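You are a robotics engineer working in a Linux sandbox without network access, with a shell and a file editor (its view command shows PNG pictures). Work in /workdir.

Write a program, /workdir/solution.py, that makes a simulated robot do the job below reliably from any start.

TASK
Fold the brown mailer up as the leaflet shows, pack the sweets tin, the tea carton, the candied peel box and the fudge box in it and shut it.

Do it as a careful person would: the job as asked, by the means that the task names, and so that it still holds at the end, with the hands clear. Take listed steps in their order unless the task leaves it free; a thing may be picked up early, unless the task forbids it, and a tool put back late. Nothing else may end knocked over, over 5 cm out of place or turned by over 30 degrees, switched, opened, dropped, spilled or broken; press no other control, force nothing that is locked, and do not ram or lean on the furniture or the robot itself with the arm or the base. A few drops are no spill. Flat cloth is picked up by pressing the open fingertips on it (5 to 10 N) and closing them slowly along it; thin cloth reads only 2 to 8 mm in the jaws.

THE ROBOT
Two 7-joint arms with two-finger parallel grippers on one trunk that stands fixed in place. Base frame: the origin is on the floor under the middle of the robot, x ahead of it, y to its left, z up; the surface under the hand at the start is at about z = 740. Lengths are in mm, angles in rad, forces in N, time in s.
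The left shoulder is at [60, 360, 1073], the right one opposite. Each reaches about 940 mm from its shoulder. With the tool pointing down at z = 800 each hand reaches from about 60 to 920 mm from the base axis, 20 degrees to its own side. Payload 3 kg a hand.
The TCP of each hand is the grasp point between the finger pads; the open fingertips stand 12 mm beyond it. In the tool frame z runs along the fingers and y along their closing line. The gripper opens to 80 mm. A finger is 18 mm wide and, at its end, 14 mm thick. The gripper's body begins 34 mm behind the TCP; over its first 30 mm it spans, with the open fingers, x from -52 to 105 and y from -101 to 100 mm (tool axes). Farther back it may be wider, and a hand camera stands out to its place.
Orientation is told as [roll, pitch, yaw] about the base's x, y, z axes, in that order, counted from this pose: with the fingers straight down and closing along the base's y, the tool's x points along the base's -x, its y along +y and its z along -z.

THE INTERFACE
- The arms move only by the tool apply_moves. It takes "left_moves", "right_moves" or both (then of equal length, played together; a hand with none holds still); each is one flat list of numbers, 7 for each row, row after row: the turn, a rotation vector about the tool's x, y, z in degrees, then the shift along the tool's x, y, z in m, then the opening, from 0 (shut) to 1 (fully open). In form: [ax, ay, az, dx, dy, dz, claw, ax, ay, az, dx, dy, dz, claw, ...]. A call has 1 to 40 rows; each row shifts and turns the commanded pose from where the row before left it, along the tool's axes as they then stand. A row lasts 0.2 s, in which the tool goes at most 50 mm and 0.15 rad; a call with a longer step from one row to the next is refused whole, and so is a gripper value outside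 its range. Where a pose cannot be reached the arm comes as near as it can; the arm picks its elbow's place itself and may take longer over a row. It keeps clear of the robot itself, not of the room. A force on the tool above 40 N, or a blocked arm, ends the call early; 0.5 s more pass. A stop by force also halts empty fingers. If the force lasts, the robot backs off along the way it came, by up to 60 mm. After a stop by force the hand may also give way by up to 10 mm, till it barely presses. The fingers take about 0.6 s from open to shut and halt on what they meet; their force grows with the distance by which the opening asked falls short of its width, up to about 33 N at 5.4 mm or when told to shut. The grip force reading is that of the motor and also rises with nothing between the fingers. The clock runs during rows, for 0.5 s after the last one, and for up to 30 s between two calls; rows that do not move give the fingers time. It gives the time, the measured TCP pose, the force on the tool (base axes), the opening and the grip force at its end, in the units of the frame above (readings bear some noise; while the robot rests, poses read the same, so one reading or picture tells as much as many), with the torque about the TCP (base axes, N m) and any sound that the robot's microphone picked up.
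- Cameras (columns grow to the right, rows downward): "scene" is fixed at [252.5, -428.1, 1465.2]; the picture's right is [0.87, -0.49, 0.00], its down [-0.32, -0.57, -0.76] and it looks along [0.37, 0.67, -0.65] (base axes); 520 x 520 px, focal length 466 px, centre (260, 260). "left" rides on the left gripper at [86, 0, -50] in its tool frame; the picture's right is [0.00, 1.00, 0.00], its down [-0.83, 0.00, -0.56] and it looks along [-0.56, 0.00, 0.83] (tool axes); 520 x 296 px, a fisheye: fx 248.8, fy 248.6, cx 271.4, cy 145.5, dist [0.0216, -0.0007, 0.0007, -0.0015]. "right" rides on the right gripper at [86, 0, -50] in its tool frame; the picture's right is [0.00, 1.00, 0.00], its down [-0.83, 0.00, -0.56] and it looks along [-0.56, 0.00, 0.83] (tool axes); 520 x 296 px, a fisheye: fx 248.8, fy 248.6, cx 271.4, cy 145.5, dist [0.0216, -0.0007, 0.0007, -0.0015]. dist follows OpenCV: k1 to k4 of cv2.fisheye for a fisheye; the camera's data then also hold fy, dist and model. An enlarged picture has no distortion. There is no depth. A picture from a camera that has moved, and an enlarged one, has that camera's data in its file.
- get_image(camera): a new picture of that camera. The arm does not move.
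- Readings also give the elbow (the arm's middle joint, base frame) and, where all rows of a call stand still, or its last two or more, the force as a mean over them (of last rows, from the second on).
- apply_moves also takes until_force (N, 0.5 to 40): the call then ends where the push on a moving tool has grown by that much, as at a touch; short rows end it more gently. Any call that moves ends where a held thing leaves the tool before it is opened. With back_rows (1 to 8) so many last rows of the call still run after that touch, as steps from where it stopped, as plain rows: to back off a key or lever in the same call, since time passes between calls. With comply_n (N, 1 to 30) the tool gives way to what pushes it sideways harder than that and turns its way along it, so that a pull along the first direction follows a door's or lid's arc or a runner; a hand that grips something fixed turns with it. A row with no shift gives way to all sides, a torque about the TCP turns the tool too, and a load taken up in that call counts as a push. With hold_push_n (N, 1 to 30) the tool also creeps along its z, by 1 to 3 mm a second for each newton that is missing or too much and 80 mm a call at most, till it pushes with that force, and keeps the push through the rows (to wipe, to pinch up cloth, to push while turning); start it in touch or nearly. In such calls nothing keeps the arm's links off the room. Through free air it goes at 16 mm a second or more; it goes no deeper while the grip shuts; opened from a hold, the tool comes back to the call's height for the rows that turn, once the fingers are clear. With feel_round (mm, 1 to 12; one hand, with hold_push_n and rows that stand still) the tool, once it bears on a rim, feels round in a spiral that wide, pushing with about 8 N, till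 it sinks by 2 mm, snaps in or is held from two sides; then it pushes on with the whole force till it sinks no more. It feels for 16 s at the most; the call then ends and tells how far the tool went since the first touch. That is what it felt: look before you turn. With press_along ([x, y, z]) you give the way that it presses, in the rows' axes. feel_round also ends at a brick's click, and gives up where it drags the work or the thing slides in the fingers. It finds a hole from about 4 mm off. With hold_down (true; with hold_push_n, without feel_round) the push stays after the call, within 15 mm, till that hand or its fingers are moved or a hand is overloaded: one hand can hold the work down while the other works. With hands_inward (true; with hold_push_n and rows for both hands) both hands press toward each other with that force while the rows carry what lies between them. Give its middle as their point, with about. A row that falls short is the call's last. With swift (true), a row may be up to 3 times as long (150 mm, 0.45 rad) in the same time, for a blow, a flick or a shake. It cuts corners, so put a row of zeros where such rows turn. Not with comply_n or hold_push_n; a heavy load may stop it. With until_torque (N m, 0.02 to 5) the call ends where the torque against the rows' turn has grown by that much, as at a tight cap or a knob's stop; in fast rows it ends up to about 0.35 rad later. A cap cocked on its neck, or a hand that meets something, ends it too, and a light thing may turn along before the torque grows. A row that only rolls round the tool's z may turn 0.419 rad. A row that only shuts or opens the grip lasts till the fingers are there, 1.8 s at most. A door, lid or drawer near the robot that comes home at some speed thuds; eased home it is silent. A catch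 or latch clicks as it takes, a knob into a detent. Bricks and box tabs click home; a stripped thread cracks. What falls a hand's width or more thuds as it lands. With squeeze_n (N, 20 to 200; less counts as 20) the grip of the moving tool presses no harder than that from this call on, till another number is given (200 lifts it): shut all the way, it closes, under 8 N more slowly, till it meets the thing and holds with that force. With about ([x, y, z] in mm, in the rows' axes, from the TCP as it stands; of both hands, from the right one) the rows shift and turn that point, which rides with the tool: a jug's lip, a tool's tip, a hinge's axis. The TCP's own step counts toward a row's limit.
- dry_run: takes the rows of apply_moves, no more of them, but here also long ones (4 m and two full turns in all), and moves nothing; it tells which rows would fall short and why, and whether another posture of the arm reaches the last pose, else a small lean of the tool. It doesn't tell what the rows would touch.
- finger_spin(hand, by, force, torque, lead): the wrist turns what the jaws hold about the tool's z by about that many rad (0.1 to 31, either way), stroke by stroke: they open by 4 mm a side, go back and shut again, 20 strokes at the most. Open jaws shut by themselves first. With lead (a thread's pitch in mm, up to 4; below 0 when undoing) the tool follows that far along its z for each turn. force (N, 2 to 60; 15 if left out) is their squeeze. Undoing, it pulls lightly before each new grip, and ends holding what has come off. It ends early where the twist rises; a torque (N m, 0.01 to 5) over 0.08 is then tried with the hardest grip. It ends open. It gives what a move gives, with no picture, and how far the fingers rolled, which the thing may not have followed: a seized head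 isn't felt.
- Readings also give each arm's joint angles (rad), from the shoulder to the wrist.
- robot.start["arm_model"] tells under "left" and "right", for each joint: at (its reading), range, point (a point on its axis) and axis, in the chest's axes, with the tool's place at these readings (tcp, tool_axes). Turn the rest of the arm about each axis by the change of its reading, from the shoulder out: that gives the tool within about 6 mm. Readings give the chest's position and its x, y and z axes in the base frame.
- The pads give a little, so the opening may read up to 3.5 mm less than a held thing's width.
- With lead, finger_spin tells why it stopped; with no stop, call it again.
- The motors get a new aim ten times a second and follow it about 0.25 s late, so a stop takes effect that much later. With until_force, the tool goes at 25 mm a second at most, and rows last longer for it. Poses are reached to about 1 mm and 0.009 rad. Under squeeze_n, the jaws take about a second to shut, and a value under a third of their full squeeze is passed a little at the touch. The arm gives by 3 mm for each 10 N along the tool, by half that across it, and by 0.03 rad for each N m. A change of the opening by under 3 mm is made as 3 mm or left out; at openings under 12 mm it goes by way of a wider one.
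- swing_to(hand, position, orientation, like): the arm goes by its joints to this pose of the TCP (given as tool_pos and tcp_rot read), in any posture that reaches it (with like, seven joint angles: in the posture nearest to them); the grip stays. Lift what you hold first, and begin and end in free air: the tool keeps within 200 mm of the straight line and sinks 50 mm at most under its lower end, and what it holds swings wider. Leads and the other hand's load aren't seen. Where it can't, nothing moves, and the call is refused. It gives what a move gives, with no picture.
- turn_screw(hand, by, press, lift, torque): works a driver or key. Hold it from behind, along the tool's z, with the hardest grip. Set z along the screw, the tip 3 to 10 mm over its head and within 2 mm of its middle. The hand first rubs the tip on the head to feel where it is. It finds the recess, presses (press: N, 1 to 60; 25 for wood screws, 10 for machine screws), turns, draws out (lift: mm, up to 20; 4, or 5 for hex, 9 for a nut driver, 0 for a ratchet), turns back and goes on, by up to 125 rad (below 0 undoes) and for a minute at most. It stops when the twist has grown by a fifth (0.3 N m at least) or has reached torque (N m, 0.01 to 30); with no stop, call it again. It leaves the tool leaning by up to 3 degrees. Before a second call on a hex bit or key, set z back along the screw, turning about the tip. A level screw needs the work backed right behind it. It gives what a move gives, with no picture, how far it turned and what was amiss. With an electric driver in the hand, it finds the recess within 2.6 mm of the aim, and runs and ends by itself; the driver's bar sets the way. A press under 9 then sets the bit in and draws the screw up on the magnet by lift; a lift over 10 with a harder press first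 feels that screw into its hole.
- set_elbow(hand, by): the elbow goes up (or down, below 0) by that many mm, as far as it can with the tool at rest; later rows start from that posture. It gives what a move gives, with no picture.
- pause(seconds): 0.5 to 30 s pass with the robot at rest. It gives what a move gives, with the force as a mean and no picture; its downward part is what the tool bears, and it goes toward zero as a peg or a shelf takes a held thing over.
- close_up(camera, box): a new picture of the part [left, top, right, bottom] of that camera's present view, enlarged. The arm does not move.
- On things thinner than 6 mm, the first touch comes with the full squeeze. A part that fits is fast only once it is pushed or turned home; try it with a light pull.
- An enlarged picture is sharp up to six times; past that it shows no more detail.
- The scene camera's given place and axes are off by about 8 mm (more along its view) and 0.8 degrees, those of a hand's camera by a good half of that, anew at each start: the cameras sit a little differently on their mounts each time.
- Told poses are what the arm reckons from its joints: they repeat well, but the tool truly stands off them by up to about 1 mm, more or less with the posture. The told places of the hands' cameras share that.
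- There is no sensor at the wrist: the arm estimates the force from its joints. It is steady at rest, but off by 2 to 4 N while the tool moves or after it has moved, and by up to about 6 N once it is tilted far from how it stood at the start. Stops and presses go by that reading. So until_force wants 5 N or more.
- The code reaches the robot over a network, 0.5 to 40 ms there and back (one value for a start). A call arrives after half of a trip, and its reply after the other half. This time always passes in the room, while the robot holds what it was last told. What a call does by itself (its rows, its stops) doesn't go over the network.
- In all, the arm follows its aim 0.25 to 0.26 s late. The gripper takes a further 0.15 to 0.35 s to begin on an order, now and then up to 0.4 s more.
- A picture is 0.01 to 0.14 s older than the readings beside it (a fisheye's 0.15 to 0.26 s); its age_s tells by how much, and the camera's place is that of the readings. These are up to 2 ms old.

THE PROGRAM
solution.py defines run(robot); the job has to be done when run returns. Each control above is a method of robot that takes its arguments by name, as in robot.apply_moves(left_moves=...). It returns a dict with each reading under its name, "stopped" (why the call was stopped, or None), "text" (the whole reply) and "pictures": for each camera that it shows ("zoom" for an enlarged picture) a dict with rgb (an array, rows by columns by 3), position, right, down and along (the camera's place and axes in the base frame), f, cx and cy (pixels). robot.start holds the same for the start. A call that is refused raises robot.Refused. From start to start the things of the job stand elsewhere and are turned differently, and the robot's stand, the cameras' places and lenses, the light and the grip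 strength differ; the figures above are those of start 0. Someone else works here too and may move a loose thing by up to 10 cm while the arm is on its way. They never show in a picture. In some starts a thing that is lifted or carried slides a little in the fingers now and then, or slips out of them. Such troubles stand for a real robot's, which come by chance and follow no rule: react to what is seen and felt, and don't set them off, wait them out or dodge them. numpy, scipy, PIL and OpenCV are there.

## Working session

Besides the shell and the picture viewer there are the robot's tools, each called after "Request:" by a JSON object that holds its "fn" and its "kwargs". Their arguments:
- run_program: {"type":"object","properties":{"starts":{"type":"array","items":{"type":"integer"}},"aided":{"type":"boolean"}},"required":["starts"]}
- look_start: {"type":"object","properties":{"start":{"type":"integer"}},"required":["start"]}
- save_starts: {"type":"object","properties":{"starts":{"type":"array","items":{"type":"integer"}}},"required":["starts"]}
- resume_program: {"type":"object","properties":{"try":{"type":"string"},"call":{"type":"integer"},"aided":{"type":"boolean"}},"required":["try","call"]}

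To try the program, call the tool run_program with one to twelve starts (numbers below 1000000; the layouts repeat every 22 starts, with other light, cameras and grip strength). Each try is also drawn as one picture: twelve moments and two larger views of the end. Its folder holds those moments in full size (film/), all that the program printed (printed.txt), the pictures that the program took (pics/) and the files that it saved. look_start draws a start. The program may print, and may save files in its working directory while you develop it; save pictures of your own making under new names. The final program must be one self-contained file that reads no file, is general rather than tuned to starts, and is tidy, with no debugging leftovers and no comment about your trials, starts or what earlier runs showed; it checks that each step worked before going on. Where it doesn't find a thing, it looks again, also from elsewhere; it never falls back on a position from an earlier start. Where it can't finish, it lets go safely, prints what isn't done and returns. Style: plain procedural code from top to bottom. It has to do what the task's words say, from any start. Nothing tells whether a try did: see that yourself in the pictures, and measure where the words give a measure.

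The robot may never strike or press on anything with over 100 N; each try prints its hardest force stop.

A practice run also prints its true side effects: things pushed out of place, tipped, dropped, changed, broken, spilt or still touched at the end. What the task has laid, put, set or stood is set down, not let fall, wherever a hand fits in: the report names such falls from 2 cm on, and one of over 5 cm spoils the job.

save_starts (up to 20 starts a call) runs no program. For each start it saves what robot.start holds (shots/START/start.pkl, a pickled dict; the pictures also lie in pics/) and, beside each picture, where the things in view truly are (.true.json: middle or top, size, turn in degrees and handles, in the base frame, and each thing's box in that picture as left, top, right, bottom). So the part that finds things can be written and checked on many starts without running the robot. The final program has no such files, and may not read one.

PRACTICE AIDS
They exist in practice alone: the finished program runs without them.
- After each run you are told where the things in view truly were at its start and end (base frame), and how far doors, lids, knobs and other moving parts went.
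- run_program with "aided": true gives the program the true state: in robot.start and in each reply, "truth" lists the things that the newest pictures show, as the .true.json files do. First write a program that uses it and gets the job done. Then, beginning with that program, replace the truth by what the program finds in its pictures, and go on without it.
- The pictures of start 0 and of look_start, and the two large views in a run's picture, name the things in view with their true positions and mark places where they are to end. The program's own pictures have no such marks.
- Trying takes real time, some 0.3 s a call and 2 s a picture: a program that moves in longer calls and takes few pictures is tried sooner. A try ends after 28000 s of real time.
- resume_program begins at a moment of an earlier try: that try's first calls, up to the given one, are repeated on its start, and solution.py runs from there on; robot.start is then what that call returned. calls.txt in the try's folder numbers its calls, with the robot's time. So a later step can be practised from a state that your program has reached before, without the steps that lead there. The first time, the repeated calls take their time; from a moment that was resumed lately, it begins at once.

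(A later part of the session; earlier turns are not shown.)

```bash
cd /workdir && cat src/a_head.py src/b_arms.py
```

```text
"""Folds the brown mailer as its leaflet shows, packs the four goods in it and shuts it.

Lengths are in mm and angles in degrees, but for the arms' joints (rad). The mailer's frame has its origin
on the table under the middle of its base, x toward its right side wall, y toward its lid and z up.
"""
from collections import namedtuple
from itertools import product
from types import SimpleNamespace

import cv2
import numpy as np
from scipy import ndimage
from scipy.spatial import cKDTree
from scipy.spatial.transform import Rotation

TABLE = 740.0
HANDS = ('left', 'right')
CAMERAS = ('left', 'right', 'scene')
OTHER = {'left': 'right', 'right': 'left'}
SIDE = {'left': -1, 'right': 1}
DOWN = np.diag([-1.0, 1.0, -1.0])

# Length, width and height of each of the goods, and its colour as log(red / green), log(blue / green).
GOODS = {
    'sweets tin': ((70, 46, 20), (0.12, -1.1)),
    'tea carton': ((76, 46, 20), (-0.40, -0.55)),
    'candied peel box': ((76, 44, 19), (0.42, -0.50)),
    'fudge box': ((72, 44, 20), (-0.27, 0.30)),
}
TABLE_HUE = np.array([-0.045, 0.03])
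CARD_HUE = np.array([0.16, -0.255])
# The map of the table: its ranges along the table's x and y, and the size of a cell.
MAP = (-300, 800), (-700, 900), 4

# The flat blank. Each panel has a parent, a point and the axis of its crease, and an outline.
PANELS = {
    'base': (None, (0, 0), (0, 0), [(-93, -59), (93, -59), (93, 59), (-93, 59)]),
    'front wall': ('base', (0, -59), (-1, 0), [(-90, -120.5), (90, -120.5), (90, -59), (-90, -59)]),
    'back wall': ('base', (0, 59), (1, 0), [(-90, 59), (90, 59), (90, 122), (-90, 122)]),
    'lid': ('back wall', (0, 122), (1, 0), [(-82, 122), (82, 122), (82, 237), (-82, 237)]),
    'tuck': ('lid', (0, 237), (1, 0), [(-77.5, 237), (77.5, 237), (77.5, 272), (71, 288), (55, 294),
                                       (-55, 294), (-71, 288), (-77.5, 272)]),
}
RIGHT_PANELS = {
    'front ear': ('front wall', 90, [(90, -118.5), (118, -116.5), (143.5, -103), (143.5, -65), (140, -61.5),
                                     (90, -61.5)]),
    'back ear': ('back wall', 90, [(90, 61.5), (140, 61.5), (143.5, 65), (143.5, 104), (118, 117.5), (90, 120)]),
    'outer wall': ('base', 93, [(93, -60.5), (156, -60.5), (156, 60.5), (93, 60.5)]),
    'wall top': ('outer wall', 156, [(156, -58), (163, -58), (163, 58), (156, 58)]),
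    'inner wall': ('wall top', 163, [(163, -56), (222, -53), (222, 53), (163, 56)]),
    'wing': ('lid', 82, [(82, 124), (93, 142), (102, 152), (114, 162), (135.5, 174), (135.5, 212), (82, 231)]),
}
PANELS.update({
    f'{hand} {name}': (f'{hand} {parent}' if parent in RIGHT_PANELS else parent, (side * x, 0), (0, -side),
                       [(side * u, v) for u, v in outline][::side])
    for hand, side in SIDE.items() for name, (parent, x, outline) in RIGHT_PANELS.items()})

# Where a shut finger fits into the corners of the blank's right side, with the way out; and the pairs that enclose it.
CORNERS = {'front': ((153.7, -75.7), -45), 'back': ((153.7, 75.7), 45), 'tuck': ((87.7, 252.2), 45)}
CORNER_PAIRS = [('front', 'back'), ('back', 'front'), ('front', 'tuck'), ('tuck', 'front')]
# What the opening reads with one layer of card in the fingers, and with a side wall that is rolled over.
CARD, DOUBLE_WALL = (1.2, 5.5), (7, 20)

Pose = namedtuple('Pose', 'T gap')
# A stroke may end with a pause or with a check of the opening. It may be left out once the tabs have clicked, and it
# may feel for the table, so that the later ones pass just over it.
Stroke = namedtuple('Stroke', 'paths step pause holds till_click feels', defaults=(0, None, False, False))
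# A step names its creases, each with the least, the usual and the greatest angle at which it then rests.
Step = namedtuple('Step', 'name strokes hands creases')
S = SimpleNamespace()


class Trouble(Exception):
    """A step did not go as it should."""


class Slip(Trouble):
    """What a hand held has left its fingers."""


# ---------------------------------------------------------------- geometry

def cs(angle):
    return np.cos(np.radians(angle)), np.sin(np.radians(angle))


def turn(axis, angle):
    """Rotation matrix about a unit axis."""
    c, s = cs(angle)
    x, y, z = axis
    cross = np.array([[0, -z, y], [z, 0, -x], [-y, x, 0]])
    return np.eye(3) + s * cross + (1 - c) * cross @ cross


def rx(angle):
    return turn((1, 0, 0), angle)


def ry(angle):
    return turn((0, 1, 0), angle)


def rz(angle):
    return turn((0, 0, 1), angle)


def frame(rotation, origin):
    T = np.eye(4)
    T[:3, :3], T[:3, 3] = rotation, origin
    return T


def flat(x, y, yaw):
    """A frame that lies on the table."""
    return frame(rz(yaw), (x, y, TABLE))


def heading(T):
    return np.degrees(np.arctan2(T[1, 0], T[0, 0]))


def pivot(point, rotation):
    point = np.array(point, float)
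    return frame(rotation, point - rotation @ point)


def carry(T, points):
    return np.asarray(points, float) @ T[:3, :3].T + T[:3, 3]


def seen_from(T, points):
    return (np.asarray(points, float) - T[:3, 3]) @ T[:3, :3]


def unit(vectors):
    return vectors / (np.linalg.norm(vectors, axis=-1, keepdims=True) + 1e-9)


def wrap(angle, period=360):
    return (angle + period / 2) % period - period / 2


def blend(A, B, t):
    spin = Rotation.from_matrix(A[:3, :3].T @ B[:3, :3]).as_rotvec()
    return frame(A[:3, :3] @ Rotation.from_rotvec(spin * t).as_matrix(), A[:3, 3] * (1 - t) + B[:3, 3] * t)


def steps_between(A, B, step, spin):
    angle = np.arccos(np.clip((np.trace(A[:3, :3].T @ B[:3, :3]) - 1) / 2, -1, 1))
    return max(1, int(np.ceil(max(np.linalg.norm(A[:3, 3] - B[:3, 3]) / step, angle / spin) - 1e-3)))


def slab(outline, half):
    """A flat piece: points along its outline with their tangents, and the half planes of its hull."""
    corners = np.array(outline, float)
    points, tangents = [], []
    for a, b in zip(corners, np.roll(corners, -1, 0)):
        n = max(1, int(np.linalg.norm(b - a) / 5))
        points += [[*(a + (b - a) * (i + 0.5) / n), half] for i in range(n)]
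        tangents += [[*unit(b - a), 0]] * n
    hull = cv2.convexHull(corners.astype(np.float32))[:, 0].astype(float)
    normals = unit(np.roll(hull, -1, 0) - hull)[:, ::-1] * (1, -1)
    return SimpleNamespace(points=np.array(points), tangents=np.array(tangents), half=half, corners=corners,
                           normals=normals, limits=(normals * hull).sum(1))


SLABS = {name: slab(panel[3], 1.5) for name, panel in PANELS.items()}
SLABS.update({name: slab(np.array([(-1, -1), (1, -1), (1, 1), (-1, 1)]) * size[:2] / 2, size[2] / 2)
              for name, (size, _) in GOODS.items()})


def tilt(state):
    """While the back crease is only a little bent, the lid stays on the table and the base tips up instead."""
    angle = state.get('back wall', 0)
    return pivot((0, 59, 1.5), rx(-angle * (angle < 25)))


def pieces(state):
    """The frames of a thing's flat pieces. A state holds its name, its place and its creases' angles."""
    root = frame(rz(state['yaw']), (state['x'], state['y'], TABLE + state.get('z', 0)))
    if state['name'] in GOODS:
        return {state['name']: root}
    frames = {}
    for name, (parent, point, axis, _) in PANELS.items():
        frames[name] = frames[parent] if parent else root @ tilt(state)
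        if state.get(name):
            frames[name] = frames[name] @ pivot((*point, 1.5), turn((*axis, 0), state[name]))
    return frames


def place(state=None):
    """The frame under a thing; the mailer's if none is named."""
    state = state or S.mailer
    return flat(state['x'], state['y'], state['yaw'])


def surface(state, spacing=14):
    """Points spread over a thing's flat pieces."""
    clouds = []
    for name, T in pieces(state).items():
        piece = SLABS[name]
        low, high = piece.corners.min(0), piece.corners.max(0)
        inner = np.mgrid[low[0]:high[0]:spacing, low[1]:high[1]:spacing].reshape(2, -1).T
        inner = inner[(inner @ piece.normals.T < piece.limits).all(1)]
        clouds.append(carry(T, np.vstack([piece.points[::2], np.c_[inner, np.full(len(inner), piece.half)]])))
    return np.vstack(clouds)


def tips(x, y, z, yaw=0, tx=0, ty=0, gap=0):
    """A hand's pose by the middle between its fingertips, in the mailer's frame.

    At yaw 0 its camera is toward the front and the fingers close along x; tx leans it to the front, ty to the right.
    """
    R = rx(tx) @ ry(ty) @ rz(yaw + 90) @ DOWN
    return Pose(frame(R, np.array([x, y, z]) - 12 * R[:, 2]), gap)


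def moved(T, pose):
    return Pose(T @ pose.T, pose.gap)


def shifted(pose, x=0, y=0, z=0):
    return moved(frame(np.eye(3), (x, y, z)), pose)


def backed(pose, distance):
    return Pose(pose.T @ frame(np.eye(3), (0, 0, -distance)), pose.gap)


def opened(pose, gap):
    return Pose(pose.T, gap)


def within(T):
    """Turns poses that are given in the frame T into poses in the mailer's frame."""
    return np.linalg.inv(place()) @ T


def dense(path, step=30, spin=0.12):
    poses = path[:1]
    for a, b in zip(path, path[1:]):
        poses += between(a, b, steps_between(a.T, b.T, step, spin))
    return poses


def between(a, b, count):
    return [Pose(blend(a.T, b.T, t), a.gap + (b.gap - a.gap) * t) for t in np.arange(1, count + 1) / count]


# ---------------------------------------------------------------- the arms

def load_arms(start):
    S.arms = {}
    for hand in HANDS:
        arm = SimpleNamespace(**{key: np.array(value, float) for key, value in start['arm_model'][hand].items()})
        arm.axis = unit(arm.axis)
        arm.cross = np.cross(np.eye(3), arm.axis[:, None])
        arm.tool_axes = Rotation.from_matrix(arm.tool_axes.T).as_matrix()
        arm.point, arm.tcp = arm.point + start['chest position'], arm.tcp + start['chest position']
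        S.arms[hand] = arm


def forward(hand, joints):
    """For rows of joint angles: the tool's axes and place, and each joint's point and axis."""
    arm = S.arms[hand]
    angles = (joints - arm.at)[..., None, None]
    turns = np.eye(3) + np.sin(angles) * arm.cross + (1 - np.cos(angles)) * (arm.cross @ arm.cross)
    R, t = np.tile(np.eye(3), (len(joints), 1, 1)), np.zeros((len(joints), 3))
    points, axes = np.zeros((2, len(joints), 7, 3))
    for i in range(7):
        points[:, i], axes[:, i] = R @ arm.point[i] + t, R @ arm.axis[i]
        R = R @ turns[:, i]
        t = points[:, i] - R @ arm.point[i]
    tcp = R @ arm.tcp + t
    slope = np.concatenate([np.cross(axes, tcp[:, None] - points) / 1000, axes], 2)
    return SimpleNamespace(R=R @ arm.tool_axes, tcp=tcp, points=points, axes=axes, slope=slope)


def follow(hand, joints, T, rounds=3):
    """Takes postures to a nearby pose by the least change. Gives them with their shape and what error is left."""
    for _ in range(rounds):
        shape = forward(hand, joints)
        error = np.c_[(T[:3, 3] - shape.tcp) / 1000, 0.5 * np.cross(shape.R, T[:3, :3], axis=-2).sum(2)]
        normal = shape.slope.transpose(0, 2, 1) @ shape.slope + 1e-4 * np.eye(6)
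        joints = joints + np.clip((shape.slope @ np.linalg.solve(normal, error[..., None]))[..., 0], -0.5, 0.5)
    return joints, shape, np.linalg.norm(error, axis=1)


def postures(hand, T):
    """The arm's elbow-up postures for one pose."""
    arm = S.arms[hand]
    bearing = np.arctan2(*(T[:2, 3] - arm.point[0, :2])[::-1])
    roll = wrap(SIDE[hand] * (bearing - np.arctan2(-T[1, 0], -T[0, 0])) + np.pi / 4, 2 * np.pi) - np.pi / 4
    joints = np.tile([SIDE[hand] * bearing, 0.5, 0, 2.1, 0, 0.8, roll], (2, 1))
    shape = forward(hand, joints)
    for pose in dense([Pose(frame(shape.R[0], shape.tcp[0]), 0), Pose(T, 0)], 50, 0.15):
        joints = follow(hand, joints, pose.T, 2)[0]
    low, high = arm.range.T
    found, way, going = [], np.outer((1, -1), np.eye(7)[0]), np.ones(2, bool)
    for _ in range(28):
        joints, shape, error = follow(hand, joints, T)
        going &= shape.points[:, 3, 2] > 1100
        turned = wrap(joints - (low + high) / 2, 2 * np.pi) + (low + high) / 2
        found += list(turned[going & (error < 3e-3) & (np.minimum(turned - low, high - turned) > 0.03).all(1)])
        idle = np.linalg.svd(shape.slope)[0][..., -1]
        way = idle * np.sign((idle * way).sum(1, keepdims=True))
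        joints = joints + 0.25 * way
    return np.array(found).reshape(-1, 7)


def hand_balls(R, tcp, gap):
    """Balls that cover a hand: their middles and radii."""
    balls = [(0, k * (gap / 2 + out), up, radius) for k in (-1, 1) for out, up, radius in ((7, 10, 10), (13, 32, 14))]
    balls += [(0, y, up, radius) for y in (-76, -38, 0, 38, 76) for up, radius in ((73, 28), (100, 31))]
    balls += [(89, 0, 78, 24), (58, 0, 110, 22), (-41, 0, 76, 20), (-36, 36, 146, 30), (-36, -36, 146, 30)]
    balls = np.array(balls + [(0, 0, up, 48) for up in (160, 205, 255)])
    local = balls[:, :3] * (1, 1, -1) + (0, 0, 12)
    return local @ np.swapaxes(R, -1, -2) + tcp[..., None, :], balls[:, 3]


def arm_balls(hand, shape):
    """Balls that cover an arm from the middle of its upper arm to its wrist."""
    shoulder, elbow, wrist = (shape.points[:, i] for i in (1, 3, 5))
    along, bracket = unit(elbow - wrist), SIDE[hand] * shape.axes[:, 5]
    balls = [((shoulder + 2 * elbow) / 3, 70), (elbow + 45 * shape.axes[:, 3], 68), (elbow - 45 * shape.axes[:, 3], 68)]
    balls += [(wrist + up * along + out * bracket, radius) for up, out, radius in (
        (300, 0, 62), (220, 0, 60), (150, 65, 42), (80, 82, 38), (0, 70, 52), (0, 0, 54))]
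    return np.stack([ball[0] for ball in balls], 1), np.array([ball[1] for ball in balls], float)


def whole_arm(hand, shape, gap):
    parts = arm_balls(hand, shape), hand_balls(shape.R, shape.tcp, gap)
    return np.concatenate([part[0] for part in parts], 1), np.concatenate([part[1] for part in parts])


def joints_now(hand):
    return np.array([S.reply[f'{hand}_joint angles']])


def arm_now(hand):
    middles, radii = whole_arm(hand, forward(hand, joints_now(hand)), S.gap[hand])
    return middles[0], radii


def on_map(distance, points):
    """A map's values under the given points."""
    cells = (seen_from(S.table, points)[..., :2] - (MAP[0][0], MAP[1][0])) / MAP[2] + 0.5
    return distance[tuple(np.moveaxis(np.clip(cells, 0, np.array(distance.shape) - 1).astype(int), -1, 0))]


def room_gap(points, layers=None):
    """How far points are from the wall and from what stands on the table."""
    gap = np.full(points.shape[:-1], 300.0)
    for height, distance in (layer for name, layer in S.layers.items() if not layers or name in layers):
        gap = np.minimum(gap, np.hypot(on_map(distance, points), np.maximum(0, points[..., 2] - TABLE - height)))
    return gap


def crowding(hand, mailer=None, company=True):
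    """A function that tells for rows of balls how far they cut into the margin that all else should be given."""
    card = cKDTree(surface(mailer or S.mailer))
    others, other_radii = arm_now(OTHER[hand])

    def depth(middles, radii):
        gaps = [room_gap(middles), room_gap(middles, ['wall']) - radii / 3, card.query(middles)[0],
                middles[..., 2] - TABLE + 10]
        if company:
            gaps.append((np.linalg.norm(middles[..., None, :] - others, axis=-1) - other_radii).min(-1) - 18)
        return np.maximum(0, 28 + radii - np.min(gaps, 0)).max(-1)
    return depth


def strain(hand, joints, path, depth):
    """For each starting posture, the worst that a path in the base frame asks of the arm. Under 1 is easy."""
    low, high = S.arms[hand].range.T
    worst = np.zeros(len(joints))
    for pose in path:
        before = joints
        joints, shape, error = follow(hand, joints, pose.T)
        elbow = shape.points[:, 3]
        inward = np.minimum(170 + SIDE[hand] * elbow[:, 1], 330 - np.hypot(elbow[:, 0], elbow[:, 1]))
        costs = (40 * (np.maximum(0, 0.3 - np.minimum(joints - low, high - joints)) ** 2).sum(1),
                 10 * np.maximum(0, np.abs(joints - before).max(1) - 0.2), 400 * np.maximum(0, error - 0.003),
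                 10 * np.maximum(0, 0.75 - joints[:, 3]) ** 2,
                 (np.maximum(0, inward) / 70) ** 2, (np.maximum(0, 1130 - elbow[:, 2]) / 80) ** 2,
                 (np.maximum(0, -SIDE[hand] * elbow[:, 1] - 430) / 90) ** 2,
                 (depth(*arm_balls(hand, shape)) / 15) ** 2)
        worst = np.maximum(worst, sum(costs))
    return worst


def ranked_postures(hand, path, mailer=None, company=True):
    """The postures in which the arm can begin a path, each with its strain, the easiest first."""
    poses = dense([moved(place(mailer), pose) for pose in path])
    joints = postures(hand, poses[0].T)
    if not len(joints):
        return []
    costs = strain(hand, joints, poses, crowding(hand, mailer, company))
    return sorted(zip(costs, joints), key=lambda option: option[0])


def ease(hand, path, mailer=None, company=True):
    options = ranked_postures(hand, path, mailer, company)
    return options[0][0] if options else np.inf


def measured(hand):
    R = Rotation.from_euler('xyz', S.reply[f'{hand}_tcp_rot']).as_matrix() @ DOWN
    return frame(R, S.reply[f'{hand}_tool_pos'])


def here(hand):
    """The pose that the hand was last told, in the mailer's frame."""
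    return Pose(within(S.aim[hand]), S.gap[hand])


def wait(seconds):
    S.reply = S.robot.pause(seconds=seconds)


def row(a, b):
    change = np.linalg.inv(a.T) @ b.T
    spin = Rotation.from_matrix(change[:3, :3]).as_rotvec(degrees=True)
    return [float(v) for v in (*spin, *change[:3, 3] / 1000, np.clip(b.gap / 80, 0, 1))]


def move(paths, step=40, spin=0.14, touch=None):
    """Takes hands along their paths together, step mm a row. With touch (N), tells whether one met something."""
    poses = {hand: [Pose(S.aim[hand], S.gap[hand])] for hand in paths}
    for i in range(max(map(len, paths.values()))):
        goals = {hand: moved(place(), path[min(i, len(path) - 1)]) for hand, path in paths.items()}
        count = max(steps_between(poses[hand][-1].T, goals[hand].T, step, spin) for hand in paths)
        for hand in paths:
            poses[hand] += between(poses[hand][-1], goals[hand], count)
    S.working = hand
    for first in range(0, len(poses[hand]) - 1, 40):
        part = {hand: poses[hand][first:first + 41] for hand in paths}
        rows = {f'{hand}_moves': sum(map(row, part[hand], part[hand][1:]), []) for hand in paths}
        S.reply = S.robot.apply_moves(**rows, **({'until_force': touch} if touch else {}))
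        S.clicks += str(S.reply.get('heard')).count('click')
        for hand in paths:
            S.aim[hand], S.gap[hand] = part[hand][-1]
        if S.reply['stopped']:
            return halt(part)
        for hand in paths:
            short = np.linalg.norm(measured(hand)[:3, 3] - S.aim[hand][:3, 3])
            if short > 6 + 0.7 * np.linalg.norm(S.reply[f'{hand}_force']):
                S.aim[hand] = measured(hand)
                raise Trouble(f'the {hand} hand fell short by {short:.0f} mm')
    return False


def halt(poses):
    """Takes note of where a call was stopped. A touch that was asked for is no trouble."""
    why = S.reply['stopped']
    touched = 'as was asked' in why
    for hand in HANDS:
        S.aim[hand] = measured(hand)
        if hand in poses:
            nearest = min(dense(poses[hand], 0.5), key=lambda p: np.linalg.norm((p.T - S.aim[hand])[:3, 3]))
            S.gap[hand] = nearest.gap
            if touched:
                S.aim[hand] = nearest.T
    if touched:
        return True
    raise (Slip if 'left the tool' in why else Trouble)(why.split(';')[0])


def grip(hand, gap=0):
    """Opens or shuts the fingers in place. Gives the opening that they reach."""
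    move({hand: [opened(here(hand), gap)] * 2})
    return S.reply[f'{hand}_opening']


def climb(hand, joints, T, heights):
    """The postures that an arm takes as its tool goes straight up, and how far it can go."""
    steps = [joints]
    low, high = S.arms[hand].range.T
    for height in heights[1:]:
        joints, _, error = follow(hand, joints, frame(np.eye(3), (0, 0, height)) @ T)
        if error[0] > 0.004 or (np.minimum(joints - low, high - joints) < 0.05).any():
            break
        steps.append(joints)
    return np.vstack(steps)


def routes(hand, goal, T, gap, depth):
    """Ways from here to a posture: up, across by the joints and down. Each with its cost and its two heights."""
    heights = np.arange(0, 281, 40)
    ends = climb(hand, joints_now(hand), S.aim[hand], heights), climb(hand, goal[None], T, heights)
    near = [depth(*whole_arm(hand, forward(hand, end), width)) for end, width in zip(ends, (S.gap[hand], gap))]
    allowed = max(near[0][0], near[1][0])
    for i in range(0, len(ends[0]), 2):
        for j in range(0, len(ends[1]), 2):
            across = np.linspace(ends[0][i], ends[1][j], 4 + int(np.abs(ends[0][i] - ends[1][j]).max() / 0.08))
            worst = depth(*whole_arm(hand, forward(hand, across), S.gap[hand]))
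            lifts = max(near[0][:i + 1].max(), near[1][:j + 1].max())
            unavoidable = np.linspace(near[0].min(), near[1].min(), len(across))
            cost = (max(0, (worst - unavoidable).max(), lifts - allowed) / 12) ** 2 + worst.mean() / 8
            yield cost + 0.02 * (i + j) + 0.04 * np.abs(across[-1] - across[0]).sum(), heights[i], heights[j], ends[1][j]


def stage(hand, path, company=True, limit=12):
    """Brings a hand to the beginning of a path, in the posture that suits the whole of it."""
    T, depth = place() @ path[0].T, crowding(hand)
    options = [(cost + route[0], *route[1:]) for cost, joints in ranked_postures(hand, path, None, company)[:6]
               if cost < limit for route in routes(hand, joints, T, path[0].gap, depth)]
    for cost, rise, drop, joints in sorted(options, key=lambda option: option[0])[:4]:
        if cost > limit + 8:
            break
        if rise:
            move({hand: [shifted(here(hand), z=rise)]}, 48)
        top = frame(np.eye(3), (0, 0, drop)) @ T
        try:
            S.reply = S.robot.swing_to(hand=hand, position=top[:3, 3].tolist(), like=joints.tolist(),
                                       orientation=Rotation.from_matrix(top[:3, :3] @ DOWN).as_euler('xyz').tolist())
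        except S.robot.Refused:
            continue
        S.aim[hand] = top
        if S.reply['stopped']:
            halt({})
        if drop or S.gap[hand] != path[0].gap:
            move({hand: [opened(here(hand), path[0].gap), path[0]]}, 48)
        return
    raise Trouble(f'the {hand} hand has no clear way to its next place')
```

```bash
cd /workdir && cat src/c_see.py src/d_room.py
```

```text
# ---------------------------------------------------------------- pictures

def make_view(camera, picture):
    """A picture with its colours split into hue, set right for the camera's cast, and brightness."""
    log = np.log(picture['rgb'].astype(np.float32) + 8)
    hue = cv2.GaussianBlur(log[..., (0, 2)] - log[..., 1:2], (0, 0), 0.6)
    light = log.mean(2)
    if camera not in S.cast:
        S.cast[camera] = np.median(hue[(np.abs(hue).max(2) < 0.22) & (light > 4.1)], 0) - TABLE_HUE / 4
    usable = cv2.erode((light > 2.7).astype(np.float32), np.ones((3, 3)))
    if camera in HANDS:
        for u, v, reach in ((picture['cx'] + k * (18 + 1.2 * S.gap[camera]), 243, 40) for k in (-1, 1)):
            cv2.circle(usable, (int(u), v), reach, 0, -1)
        usable[245:] = 0
    view = SimpleNamespace(camera=camera, picture=picture, hue=(hue - S.cast[camera]).astype(np.float32),
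                           light=light, usable=usable, likeness={},
                           axes=np.array([picture[k] for k in ('right', 'down', 'along')]).T)
    for hand in set(HANDS) - {camera}:
        middles, radii = arm_now(hand)
        ahead = seen_from(eye(view), middles)
        sizes = 1.15 * picture['f'] * radii / np.maximum(ahead[:, 2], radii)
        for pixel, size, depth in zip(project(view, middles), sizes, ahead[:, 2]):
            if depth > 60:
                cv2.circle(usable, (int(pixel[0]), int(pixel[1])), int(size), 0, -1)
    return view


def take(camera, points=None):
    """A new view; the scene camera's is enlarged to the given points."""
    if points is None:
        return make_view(camera, S.robot.get_image(camera=camera)['pictures'][camera])
    pixels = project(S.scene, points)
    size = S.scene.light.shape[::-1]
    half = min(np.ptp(pixels, axis=0).max() / 2 + 15, min(size) / 2)
    middle = np.clip((pixels.min(0) + pixels.max(0)) / 2, half, np.array(size) - half)
    box = [int(v) for v in (*(middle - half), *(middle + half))]
    return make_view(camera, S.robot.close_up(camera=camera, box=box)['pictures']['zoom'])


def likeness(view, name):
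    """How much each pixel has the colour of the card or of one of the goods, from 0 to 1."""
    if name not in view.likeness:
        line = (GOODS[name][1] if name in GOODS else CARD_HUE) - TABLE_HUE
        size = np.linalg.norm(line)
        along = (view.hue - TABLE_HUE) @ line / size ** 2
        across = np.abs((view.hue - TABLE_HUE) @ (line[1], -line[0])) / size ** 2
        if name in GOODS:
            like = np.clip(along / 0.6, 0, 1) * np.clip(3 - 8 * across / (np.abs(along) + 0.2), 0, 1)
        else:
            like = np.clip(np.minimum(along, 6 - 2.5 * along), 0, 1) * np.clip(3 - 6 * across, 0, 1)
        view.likeness[name] = like.astype(np.float32)
    return view.likeness[name]


def eye(view, mounts=None):
    """The camera's frame, with the error of its mount taken out."""
    error = (mounts or S.mounts)[view.camera]
    T = frame(view.axes, view.picture['position'])
    return T @ frame(rx(error[3]) @ ry(error[4]) @ rz(error[5]), error[:3])


def project(view, points, mounts=None):
    picture = view.picture
    p = seen_from(eye(view, mounts), points)
    radius = np.hypot(p[..., 0], p[..., 1]) + 1e-9
    angle = np.arctan2(radius, p[..., 2])
    if picture.get('model') == 'fisheye':
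        bent = np.minimum(angle, 1.5)
        bent = bent * (1 + sum(k * bent ** (2 * i + 2) for i, k in enumerate(picture['dist'])))
    else:
        bent = np.tan(np.minimum(angle, 1.5))
    focal = np.array([picture['f'], picture.get('fy', picture['f'])])
    return p[..., :2] * (bent / radius)[..., None] * focal + (picture['cx'] - 0.5, picture['cy'] - 0.5)


def sample(image, pixels):
    return cv2.remap(image, np.atleast_3d(pixels).reshape(len(pixels), -1, 2).astype(np.float32), None,
                     cv2.INTER_LINEAR)


def first_hit(frames, origin, rays):
    """For each ray, how far it goes till it meets one of the pieces."""
    nearest = np.full(len(rays), 9999.0)
    for name, T in frames.items():
        piece = SLABS[name]
        start, ways = seen_from(T, origin), rays @ T[:3, :3]
        far = (piece.half - start[2]) / np.where(np.abs(ways[:, 2]) < 1e-6, 1e-6, ways[:, 2])
        inside = ((start[:2] + far[:, None] * ways[:, :2]) @ piece.normals.T < piece.limits + 0.5).all(1)
        nearest = np.where(inside & (far > 0), np.minimum(nearest, far), nearest)
    return nearest


def rim(view, state):
    """The edges of a thing as a view would show them: points, outward ways, and which lie against the room."""
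    frames = pieces(state)
    origin = eye(view)[:3, 3]
    names, local, points, ways = [], [], [], []
    for name, T in frames.items():
        piece = SLABS[name]
        start = seen_from(T, origin)
        way = unit(np.cross(piece.tangents, piece.points - start))
        way *= np.sign(np.cross(piece.tangents, (0, 0, 1))[:, None] @ way[..., None] + 1e-9)[:, 0]
        edge = piece.points + np.sign(way) * (0, 0, piece.half)
        names += [name] * len(edge)
        local.append(edge)
        points.append(carry(T, edge))
        ways.append(way @ T[:3, :3].T)
    names, local, points, ways = np.array(names), np.vstack(local), np.vstack(points), np.vstack(ways)
    depth = np.linalg.norm(points - origin, axis=1)
    pixels = project(view, points)
    across = project(view, points + ways) - pixels
    scale = np.linalg.norm(across, axis=1)
    ahead, beside, beyond = (first_hit(frames, origin, unit(points + out * ways - origin)) for out in (0, 2, 4))
    free = beyond > 9000
    shown = (ahead > depth - 6) & (free | (2 * beside - beyond > depth + 12)) & (scale > 0.05)
    shown &= sample(view.usable, pixels)[:, 0] > 0.9
    return SimpleNamespace(names=names[shown], local=local[shown], pixels=pixels[shown], scale=scale[shown],
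                           across=unit(across[shown]), free=free[shown])


def measure(view, state, reach):
    """Where the picture has a thing's edges, searched within reach of where the state puts them.

    Against the room an edge is told by the colour, and against the thing itself by the brightness.
    """
    edges = rim(view, state)
    if not len(edges.pixels):
        return None
    span = np.maximum(reach * edges.scale, 2)[:, None]
    offsets = np.arange(-int(span.max()) - 4, int(span.max()) + 5)
    along = edges.pixels[:, None] + offsets[:, None] * edges.across[:, None]
    like = sample(likeness(view, state['name']), along)
    fade, shade = (ndimage.correlate1d(profile, np.array([1, 1, 1, 0, -1, -1, -1]) / 3, mode='nearest')
                   for profile in (like, sample(view.light, along)))
    drop = np.where(edges.free[:, None], fade, np.minimum(2.5 * np.abs(shade), 0.6) * (np.abs(fade) < 0.4) * like)
    drop *= ndimage.minimum_filter1d(sample(view.usable, along), 7) > 0.9
    best = np.argmax(drop * np.exp(-0.5 * (offsets / span) ** 2) * (np.abs(offsets) <= span), 1)
    for _ in range(3):
        best = np.clip(best, 1, len(offsets) - 2)
        a, b, c = around = np.array([drop[np.arange(len(best)), best + k] for k in (-1, 0, 1)])
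        peak, best = best, best + around.argmax(0) - 1
    shift = offsets[peak] + np.clip(0.5 * (a - c) / np.minimum(a - 2 * b + c, -1e-3), -0.5, 0.5)
    return SimpleNamespace(**vars(edges), view=view, found=edges.pixels + shift[:, None] * edges.across,
                           weight=np.where(b > 0.2, b, 0), near=np.exp(-0.5 * (shift / span[:, 0]) ** 2))


def support(views, state, reach=2.5):
    """How far the pictures bear a state out: edges that are found count for it, missing ones against it."""
    marks = [mark for mark in (measure(view, state, reach) for view in views) if mark]
    return sum((np.minimum(1, 2 * mark.weight) * mark.near - np.where(mark.free, 0.5, 0.3)).sum() for mark in marks)


def misfit(marks, state, mounts):
    """How many pixels each measured edge lies off the model."""
    frames = pieces(state)
    errors = []
    for mark in marks:
        points = np.zeros_like(mark.local)
        for name, T in frames.items():
            points[mark.names == name] = carry(T, mark.local[mark.names == name])
        errors.append(((project(mark.view, points, mounts) - mark.found) * mark.across).sum(1))
    return np.concatenate(errors)


def fit(views, state, spread, reaches=(12, 6, 3, 2), cameras=()):
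    """Fits a thing's outline to the pictures. Spread names what is free, and how uncertain it is.

    The mounts of the given cameras are fitted along with it. Gives the new state, and the share of the
    edges in view that the pictures bear out.
    """
    keys = list(spread)
    sigma = np.concatenate([list(spread.values())] + [[6] * 3 + [0.6] * 3 if camera == 'scene' else
                                                      [3.5] * 3 + [0.4] * 3 for camera in cameras])

    def unpack(x):
        values = x * sigma
        mounts = dict(zip(cameras, values[len(keys):].reshape(-1, 6)))
        return {**state, **{key: state.get(key, 0) + v for key, v in zip(keys, values)}}, {**S.mounts, **mounts}

    x = np.concatenate([np.zeros(len(keys))] + [S.mounts[camera] for camera in cameras]) / sigma
    for reach in reaches:
        now, S.mounts = unpack(x)
        marks = [mark for mark in (measure(view, now, reach) for view in views) if mark]
        if not marks:
            return state, 0
        weight, scale = (np.concatenate([getattr(mark, key) for mark in marks]) for key in ('weight', 'scale'))
        error = misfit(marks, *unpack(x))
        slope = np.array([misfit(marks, *unpack(x + 0.01 * e)) - error for e in np.eye(len(x))]).T / 0.01
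        for _ in range(4):
            trust = weight / (1 + (error / np.maximum(0.7, reach * scale / 3)) ** 2) / 9
            change = -np.linalg.solve(slope.T * trust @ slope + np.eye(len(x)), slope.T @ (trust * error) + x)
            x, error = x + change, error + slope @ change
    now, S.mounts = unpack(x)
    good = (weight > 0) & (np.abs(error) < np.maximum(1.2, 1.5 * scale))
    return now, good.sum() / max(len(good), 20 if state['name'] in GOODS else 150)


def table_grid(T, x_range, y_range, cell, z=0):
    """Points over a part of the table, as rows along the frame's x and columns along its y."""
    x, y = np.meshgrid(np.arange(*x_range, cell), np.arange(*y_range, cell), indexing='ij')
    return carry(T, np.dstack([x, y, np.full(x.shape, z)]))


def from_above(views, images, points):
    """The mean of the views' images at the given points, and how many views show each point."""
    total = count = 0
    for view, image in zip(views, images):
        pixels = project(view, points)
        shown = sample(view.usable, pixels) > 0.9
        total, count = total + shown * sample(image.astype(np.float32), pixels), count + shown
    return total / np.maximum(count, 1), count


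def footprint(state, T, x_range, y_range, cell):
    """A mask of what a thing covers, on the grid of table_grid."""
    mask = np.zeros((len(np.arange(*x_range, cell)), len(np.arange(*y_range, cell))), np.uint8)
    for name, piece in pieces(state).items():
        corners = SLABS[name].corners
        corners = seen_from(T, carry(piece, np.c_[corners, np.zeros(len(corners))]))[:, :2]
        cv2.fillPoly(mask, [np.int32(16 * (corners - (x_range[0], y_range[0]))[:, ::-1] / cell)], 1, shift=4)
    return mask


def search(views, name, T, grid, allowed=None):
    """Where on a grid a thing's outline best matches its colour. Gives its state and the match, 1 at best."""
    half, ring, height, period = (72, 16, 16, 180) if name in GOODS else (330, 30, 3, 360)
    cell = grid[2]
    like, count = from_above(views, [likeness(view, name) ** 2 for view in views], table_grid(T, *grid, height))
    like = np.pad((2 * like - 1) * (count > 0), half // cell).astype(np.float32)
    best = -np.inf
    for yaw in range(0, period, 4):
        state = dict(name=name, x=0, y=0, yaw=yaw)
        mask = footprint(state, flat(0, 0, 0), (-half, half + 1), (-half, half + 1), cell)
        template = 2.0 * mask - cv2.dilate(mask, np.ones((2 * ring // cell + 1,) * 2))
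        match = cv2.matchTemplate(like, np.float32(template / np.abs(template).sum()), cv2.TM_CCORR)
        _, score, _, (j, i) = cv2.minMaxLoc(match, allowed)
        if score > best:
            best = score
            at = T @ frame(rz(yaw), (grid[0][0] + i * cell, grid[1][0] + j * cell, 0))
    return dict(name=name, x=at[0, 3], y=at[1, 3], yaw=heading(at)), best


# ---------------------------------------------------------------- the room

def find_table(views):
    """The table's frame: its origin on the front edge, where the floor's colour ends, and x across that edge."""
    cell, x_range, y_range = 5, (-100, 1000), (-900, 900)
    points = table_grid(flat(0, 0, 0), x_range, y_range, cell)
    bare = cv2.dilate(footprint(S.mailer, flat(0, 0, 0), x_range, y_range, cell), np.ones((9, 9))) == 0
    slopes = np.zeros((2, *bare.shape))
    for view in views:
        floor, shown = from_above([view], [np.minimum(1, 2 * likeness(view, 'mailer'))], points)
        slopes += np.gradient(cv2.GaussianBlur(floor, (0, 0), 1)) * ndimage.binary_erosion(bare & (shown > 0), None, 3)
    best = -np.inf
    for yaw in np.arange(-75, 75, 0.5):
        way = np.array(cs(yaw))
        bins = np.maximum(0, points[..., :2] @ way / 3).astype(int)
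        drop = ndimage.gaussian_filter1d(np.bincount(bins.ravel(), -np.tensordot(way, slopes, 1).ravel()), 2)
        drop = drop[40:int(way @ (S.mailer['x'], S.mailer['y']) / 3)]
        if len(drop) and drop.max() > best:
            best, table = drop.max(), flat(*way * (3 * (np.argmax(drop) + 40.5)), yaw)
    return table


def distances(mask):
    return ndimage.distance_transform_edt(~mask) * MAP[2] if mask.any() else np.full(mask.shape, 999.0)


def off_table(views):
    """A map of how far the hue is from that of the table round the blank; NaN where no view shows it."""
    points = table_grid(S.table, *MAP)
    near = distances(footprint(S.mailer, S.table, *MAP) > 0)
    ring = (near > 15) & (near < 90) & (seen_from(S.table, points)[..., 0] > 20)
    maps = []
    for view in views:
        pixels = project(view, points)
        hue, shown = sample(view.hue, pixels), sample(view.usable, pixels) > 0.9
        table = hue[ring & shown & (np.abs(hue).max(2) < 0.15)]
        if len(table) > 100:
            maps.append(np.ma.array(hue - np.median(table, 0), mask=np.dstack([~shown] * 2)))
    hue = np.ma.median(np.ma.array(maps), 0).filled(np.nan)
    return hue[..., 0] - hue[..., 1], np.abs(hue).max(2)


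def map_room(views):
    """Maps the wall at the table's end, and the tall and the low things on the table. Finds the goods."""
    warmth, tint = off_table(views)
    u, v = np.moveaxis(seen_from(S.table, table_grid(S.table, *MAP))[..., :2], -1, 0)
    profile = np.percentile(np.nan_to_num(warmth, nan=0.06)[(u[:, 0] > 20) & (u[:, 0] < 450)], 35, axis=0)
    rise = np.roll(ndimage.minimum_filter1d(profile, 15), -9) - np.roll(ndimage.median_filter(profile, 7), 5)
    rise[(v[0] < seen_from(S.table, place()[:3, 3])[1] + 200) | (v[0] > MAP[1][1] - 60)] = 0
    beyond = v >= (v[0, np.argmax(rise > 0.9 * rise.max())] + 4 if rise.max() > 0.03 else np.inf)
    top = (u > 15) & (distances(beyond) > 15) & (distances(footprint(S.mailer, S.table, *MAP) > 0) > 10)
    pale = ndimage.binary_opening(top & ~(tint < 0.055) & ~(tint > 0.17), np.ones((6, 6)))
    taken = ndimage.binary_opening(top & ~(tint < 0.065), np.ones((2, 2)))
    tall = taken & (distances(pale) < 50)
    S.layers = dict(wall=(2000, distances(beyond)), tall=(350, distances(tall)))
    S.free = np.uint8((u > 0) & ~beyond & ~tall)
    S.goods = {}
    for name in GOODS:
        find_goods(views, name, least=0.35)
    blobs = ndimage.label(taken & ~tall & (S.layers['goods'][1] > 16))[0]
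    S.layers['low'] = (55, distances((blobs > 0) & (np.bincount(blobs.ravel())[blobs] > 160)))


def map_uncovered(views):
    """Adds the coloured things to the map that lay under the blank or that it has drawn along."""
    points = table_grid(S.table, *MAP)
    tint, shown = from_above(views, [(np.abs(view.hue).max(2) > 0.6) for view in views], points)
    near = distances(footprint(S.mailer, S.table, *MAP) > 0) < 120
    taken = ndimage.binary_opening((tint > 0.9) & near & (S.free > 0) & (S.layers['goods'][1] > 40), np.ones((3, 3)))
    S.layers['low'] = (55, np.minimum(S.layers['low'][1], distances(taken)))


def find_goods(views, name, radius=None, least=0.4):
    """Searches for one of the goods, if need be only round its last place. Tells whether the pictures show it."""
    allowed = S.free
    if radius:
        allowed = allowed * (np.linalg.norm(table_grid(S.table, *MAP) - place(S.goods[name])[:3, 3], axis=2) < radius)
    state, match = search(views, name, S.table, MAP, allowed)
    if match > least:
        S.goods[name] = fit(views, state, dict(x=8, y=8, yaw=10), (10, 6, 3, 2))[0]
    map_goods()
    return match > least


def map_goods():
    covered = sum((footprint(state, S.table, *MAP) for state in S.goods.values()), np.zeros_like(S.free))
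    S.layers['goods'] = (22, distances(covered > 0))


def easiest(hand, paths, bias=0.3):
    """Of paths in order of preference, the one that suits the arm best."""
    best, chosen = np.inf, paths[0]
    for i, path in enumerate(paths):
        if bias * i < best:
            cost = ease(hand, path) + bias * i
            if cost < best:
                best, chosen = cost, path
    return chosen


def look_from(hand, pose):
    """Takes a hand to a pose, or as near to it as suits its arm. Tells whether it got there."""
    shoulder = seen_from(place(), S.arms[hand].point[0])
    way = unit((shoulder - pose.T[:3, 3]) * (1, 1, 0))
    paths = [[shifted(pose, *way * pull + (0, 0, rise))]
             for pull, rise in ((0, 0), (0, 50), (60, 0), (-60, 30), (120, 30), (-120, 60), (180, 60))]
    try:
        stage(hand, easiest(hand, paths, 0.5))
    except Trouble as trouble:
        print(f'While going to look: {trouble}.')
        return False
    return True


def look_with_both(poses):
    """Takes pictures from a pose for each hand. A hand that finds no way to its pose tries again after the other."""
    for hand in [hand for hand, pose in poses.items() if not look_from(hand, pose)]:
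        look_from(hand, poses[hand])
    wait(0.5)
    return [take(hand) for hand in HANDS]


def look_round():
    """Looks at the mailer and the table round it from high in front and from the sides."""
    middle = carry(place(), (0, 55, 0))
    ahead = within(flat(*middle[:2], np.degrees(np.arctan2(middle[1], middle[0])) * 0.8 - 96))
    views = []
    for where in (lambda side: tips(side * 170, -170, 340, 0, -19, gap=80),
                  lambda side: tips(side * 190, -30, 230, side * 90, gap=80)):
        order = sorted(HANDS, key=lambda hand: np.linalg.norm(S.aim[hand][:2, 3] - middle[:2]))
        views += look_with_both({hand: moved(ahead, where(SIDE[hand])) for hand in order})
    return views + [take('scene', surface(S.mailer))]


def survey():
    """Finds the blank and maps the table. The blank's known outline also shows how the cameras sit."""
    views = [make_view(camera, picture) for camera, picture in S.robot.start['pictures'].items()]
    S.scene = next(view for view in views if view.camera == 'scene')
    for _ in range(3):
        S.mailer = search(views, 'mailer', flat(0, 0, 0), ((100, 1050), (-750, 750), 6))[0]
        S.mailer = fit(views, S.mailer, dict(x=30, y=30, yaw=10), (30, 20, 12, 6, 3), CAMERAS)[0]
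        views += look_round()
        S.mailer, share = fit(views, S.mailer, dict(x=10, y=10, yaw=3), (8, 5, 3, 2, 2), CAMERAS)
        if share > 0.55:
            S.table = find_table(views)
            map_room(views)
            return views
        views, S.mounts = views[-5:], {camera: np.zeros(6) for camera in CAMERAS}
    raise Trouble('the blank is not to be seen')
```

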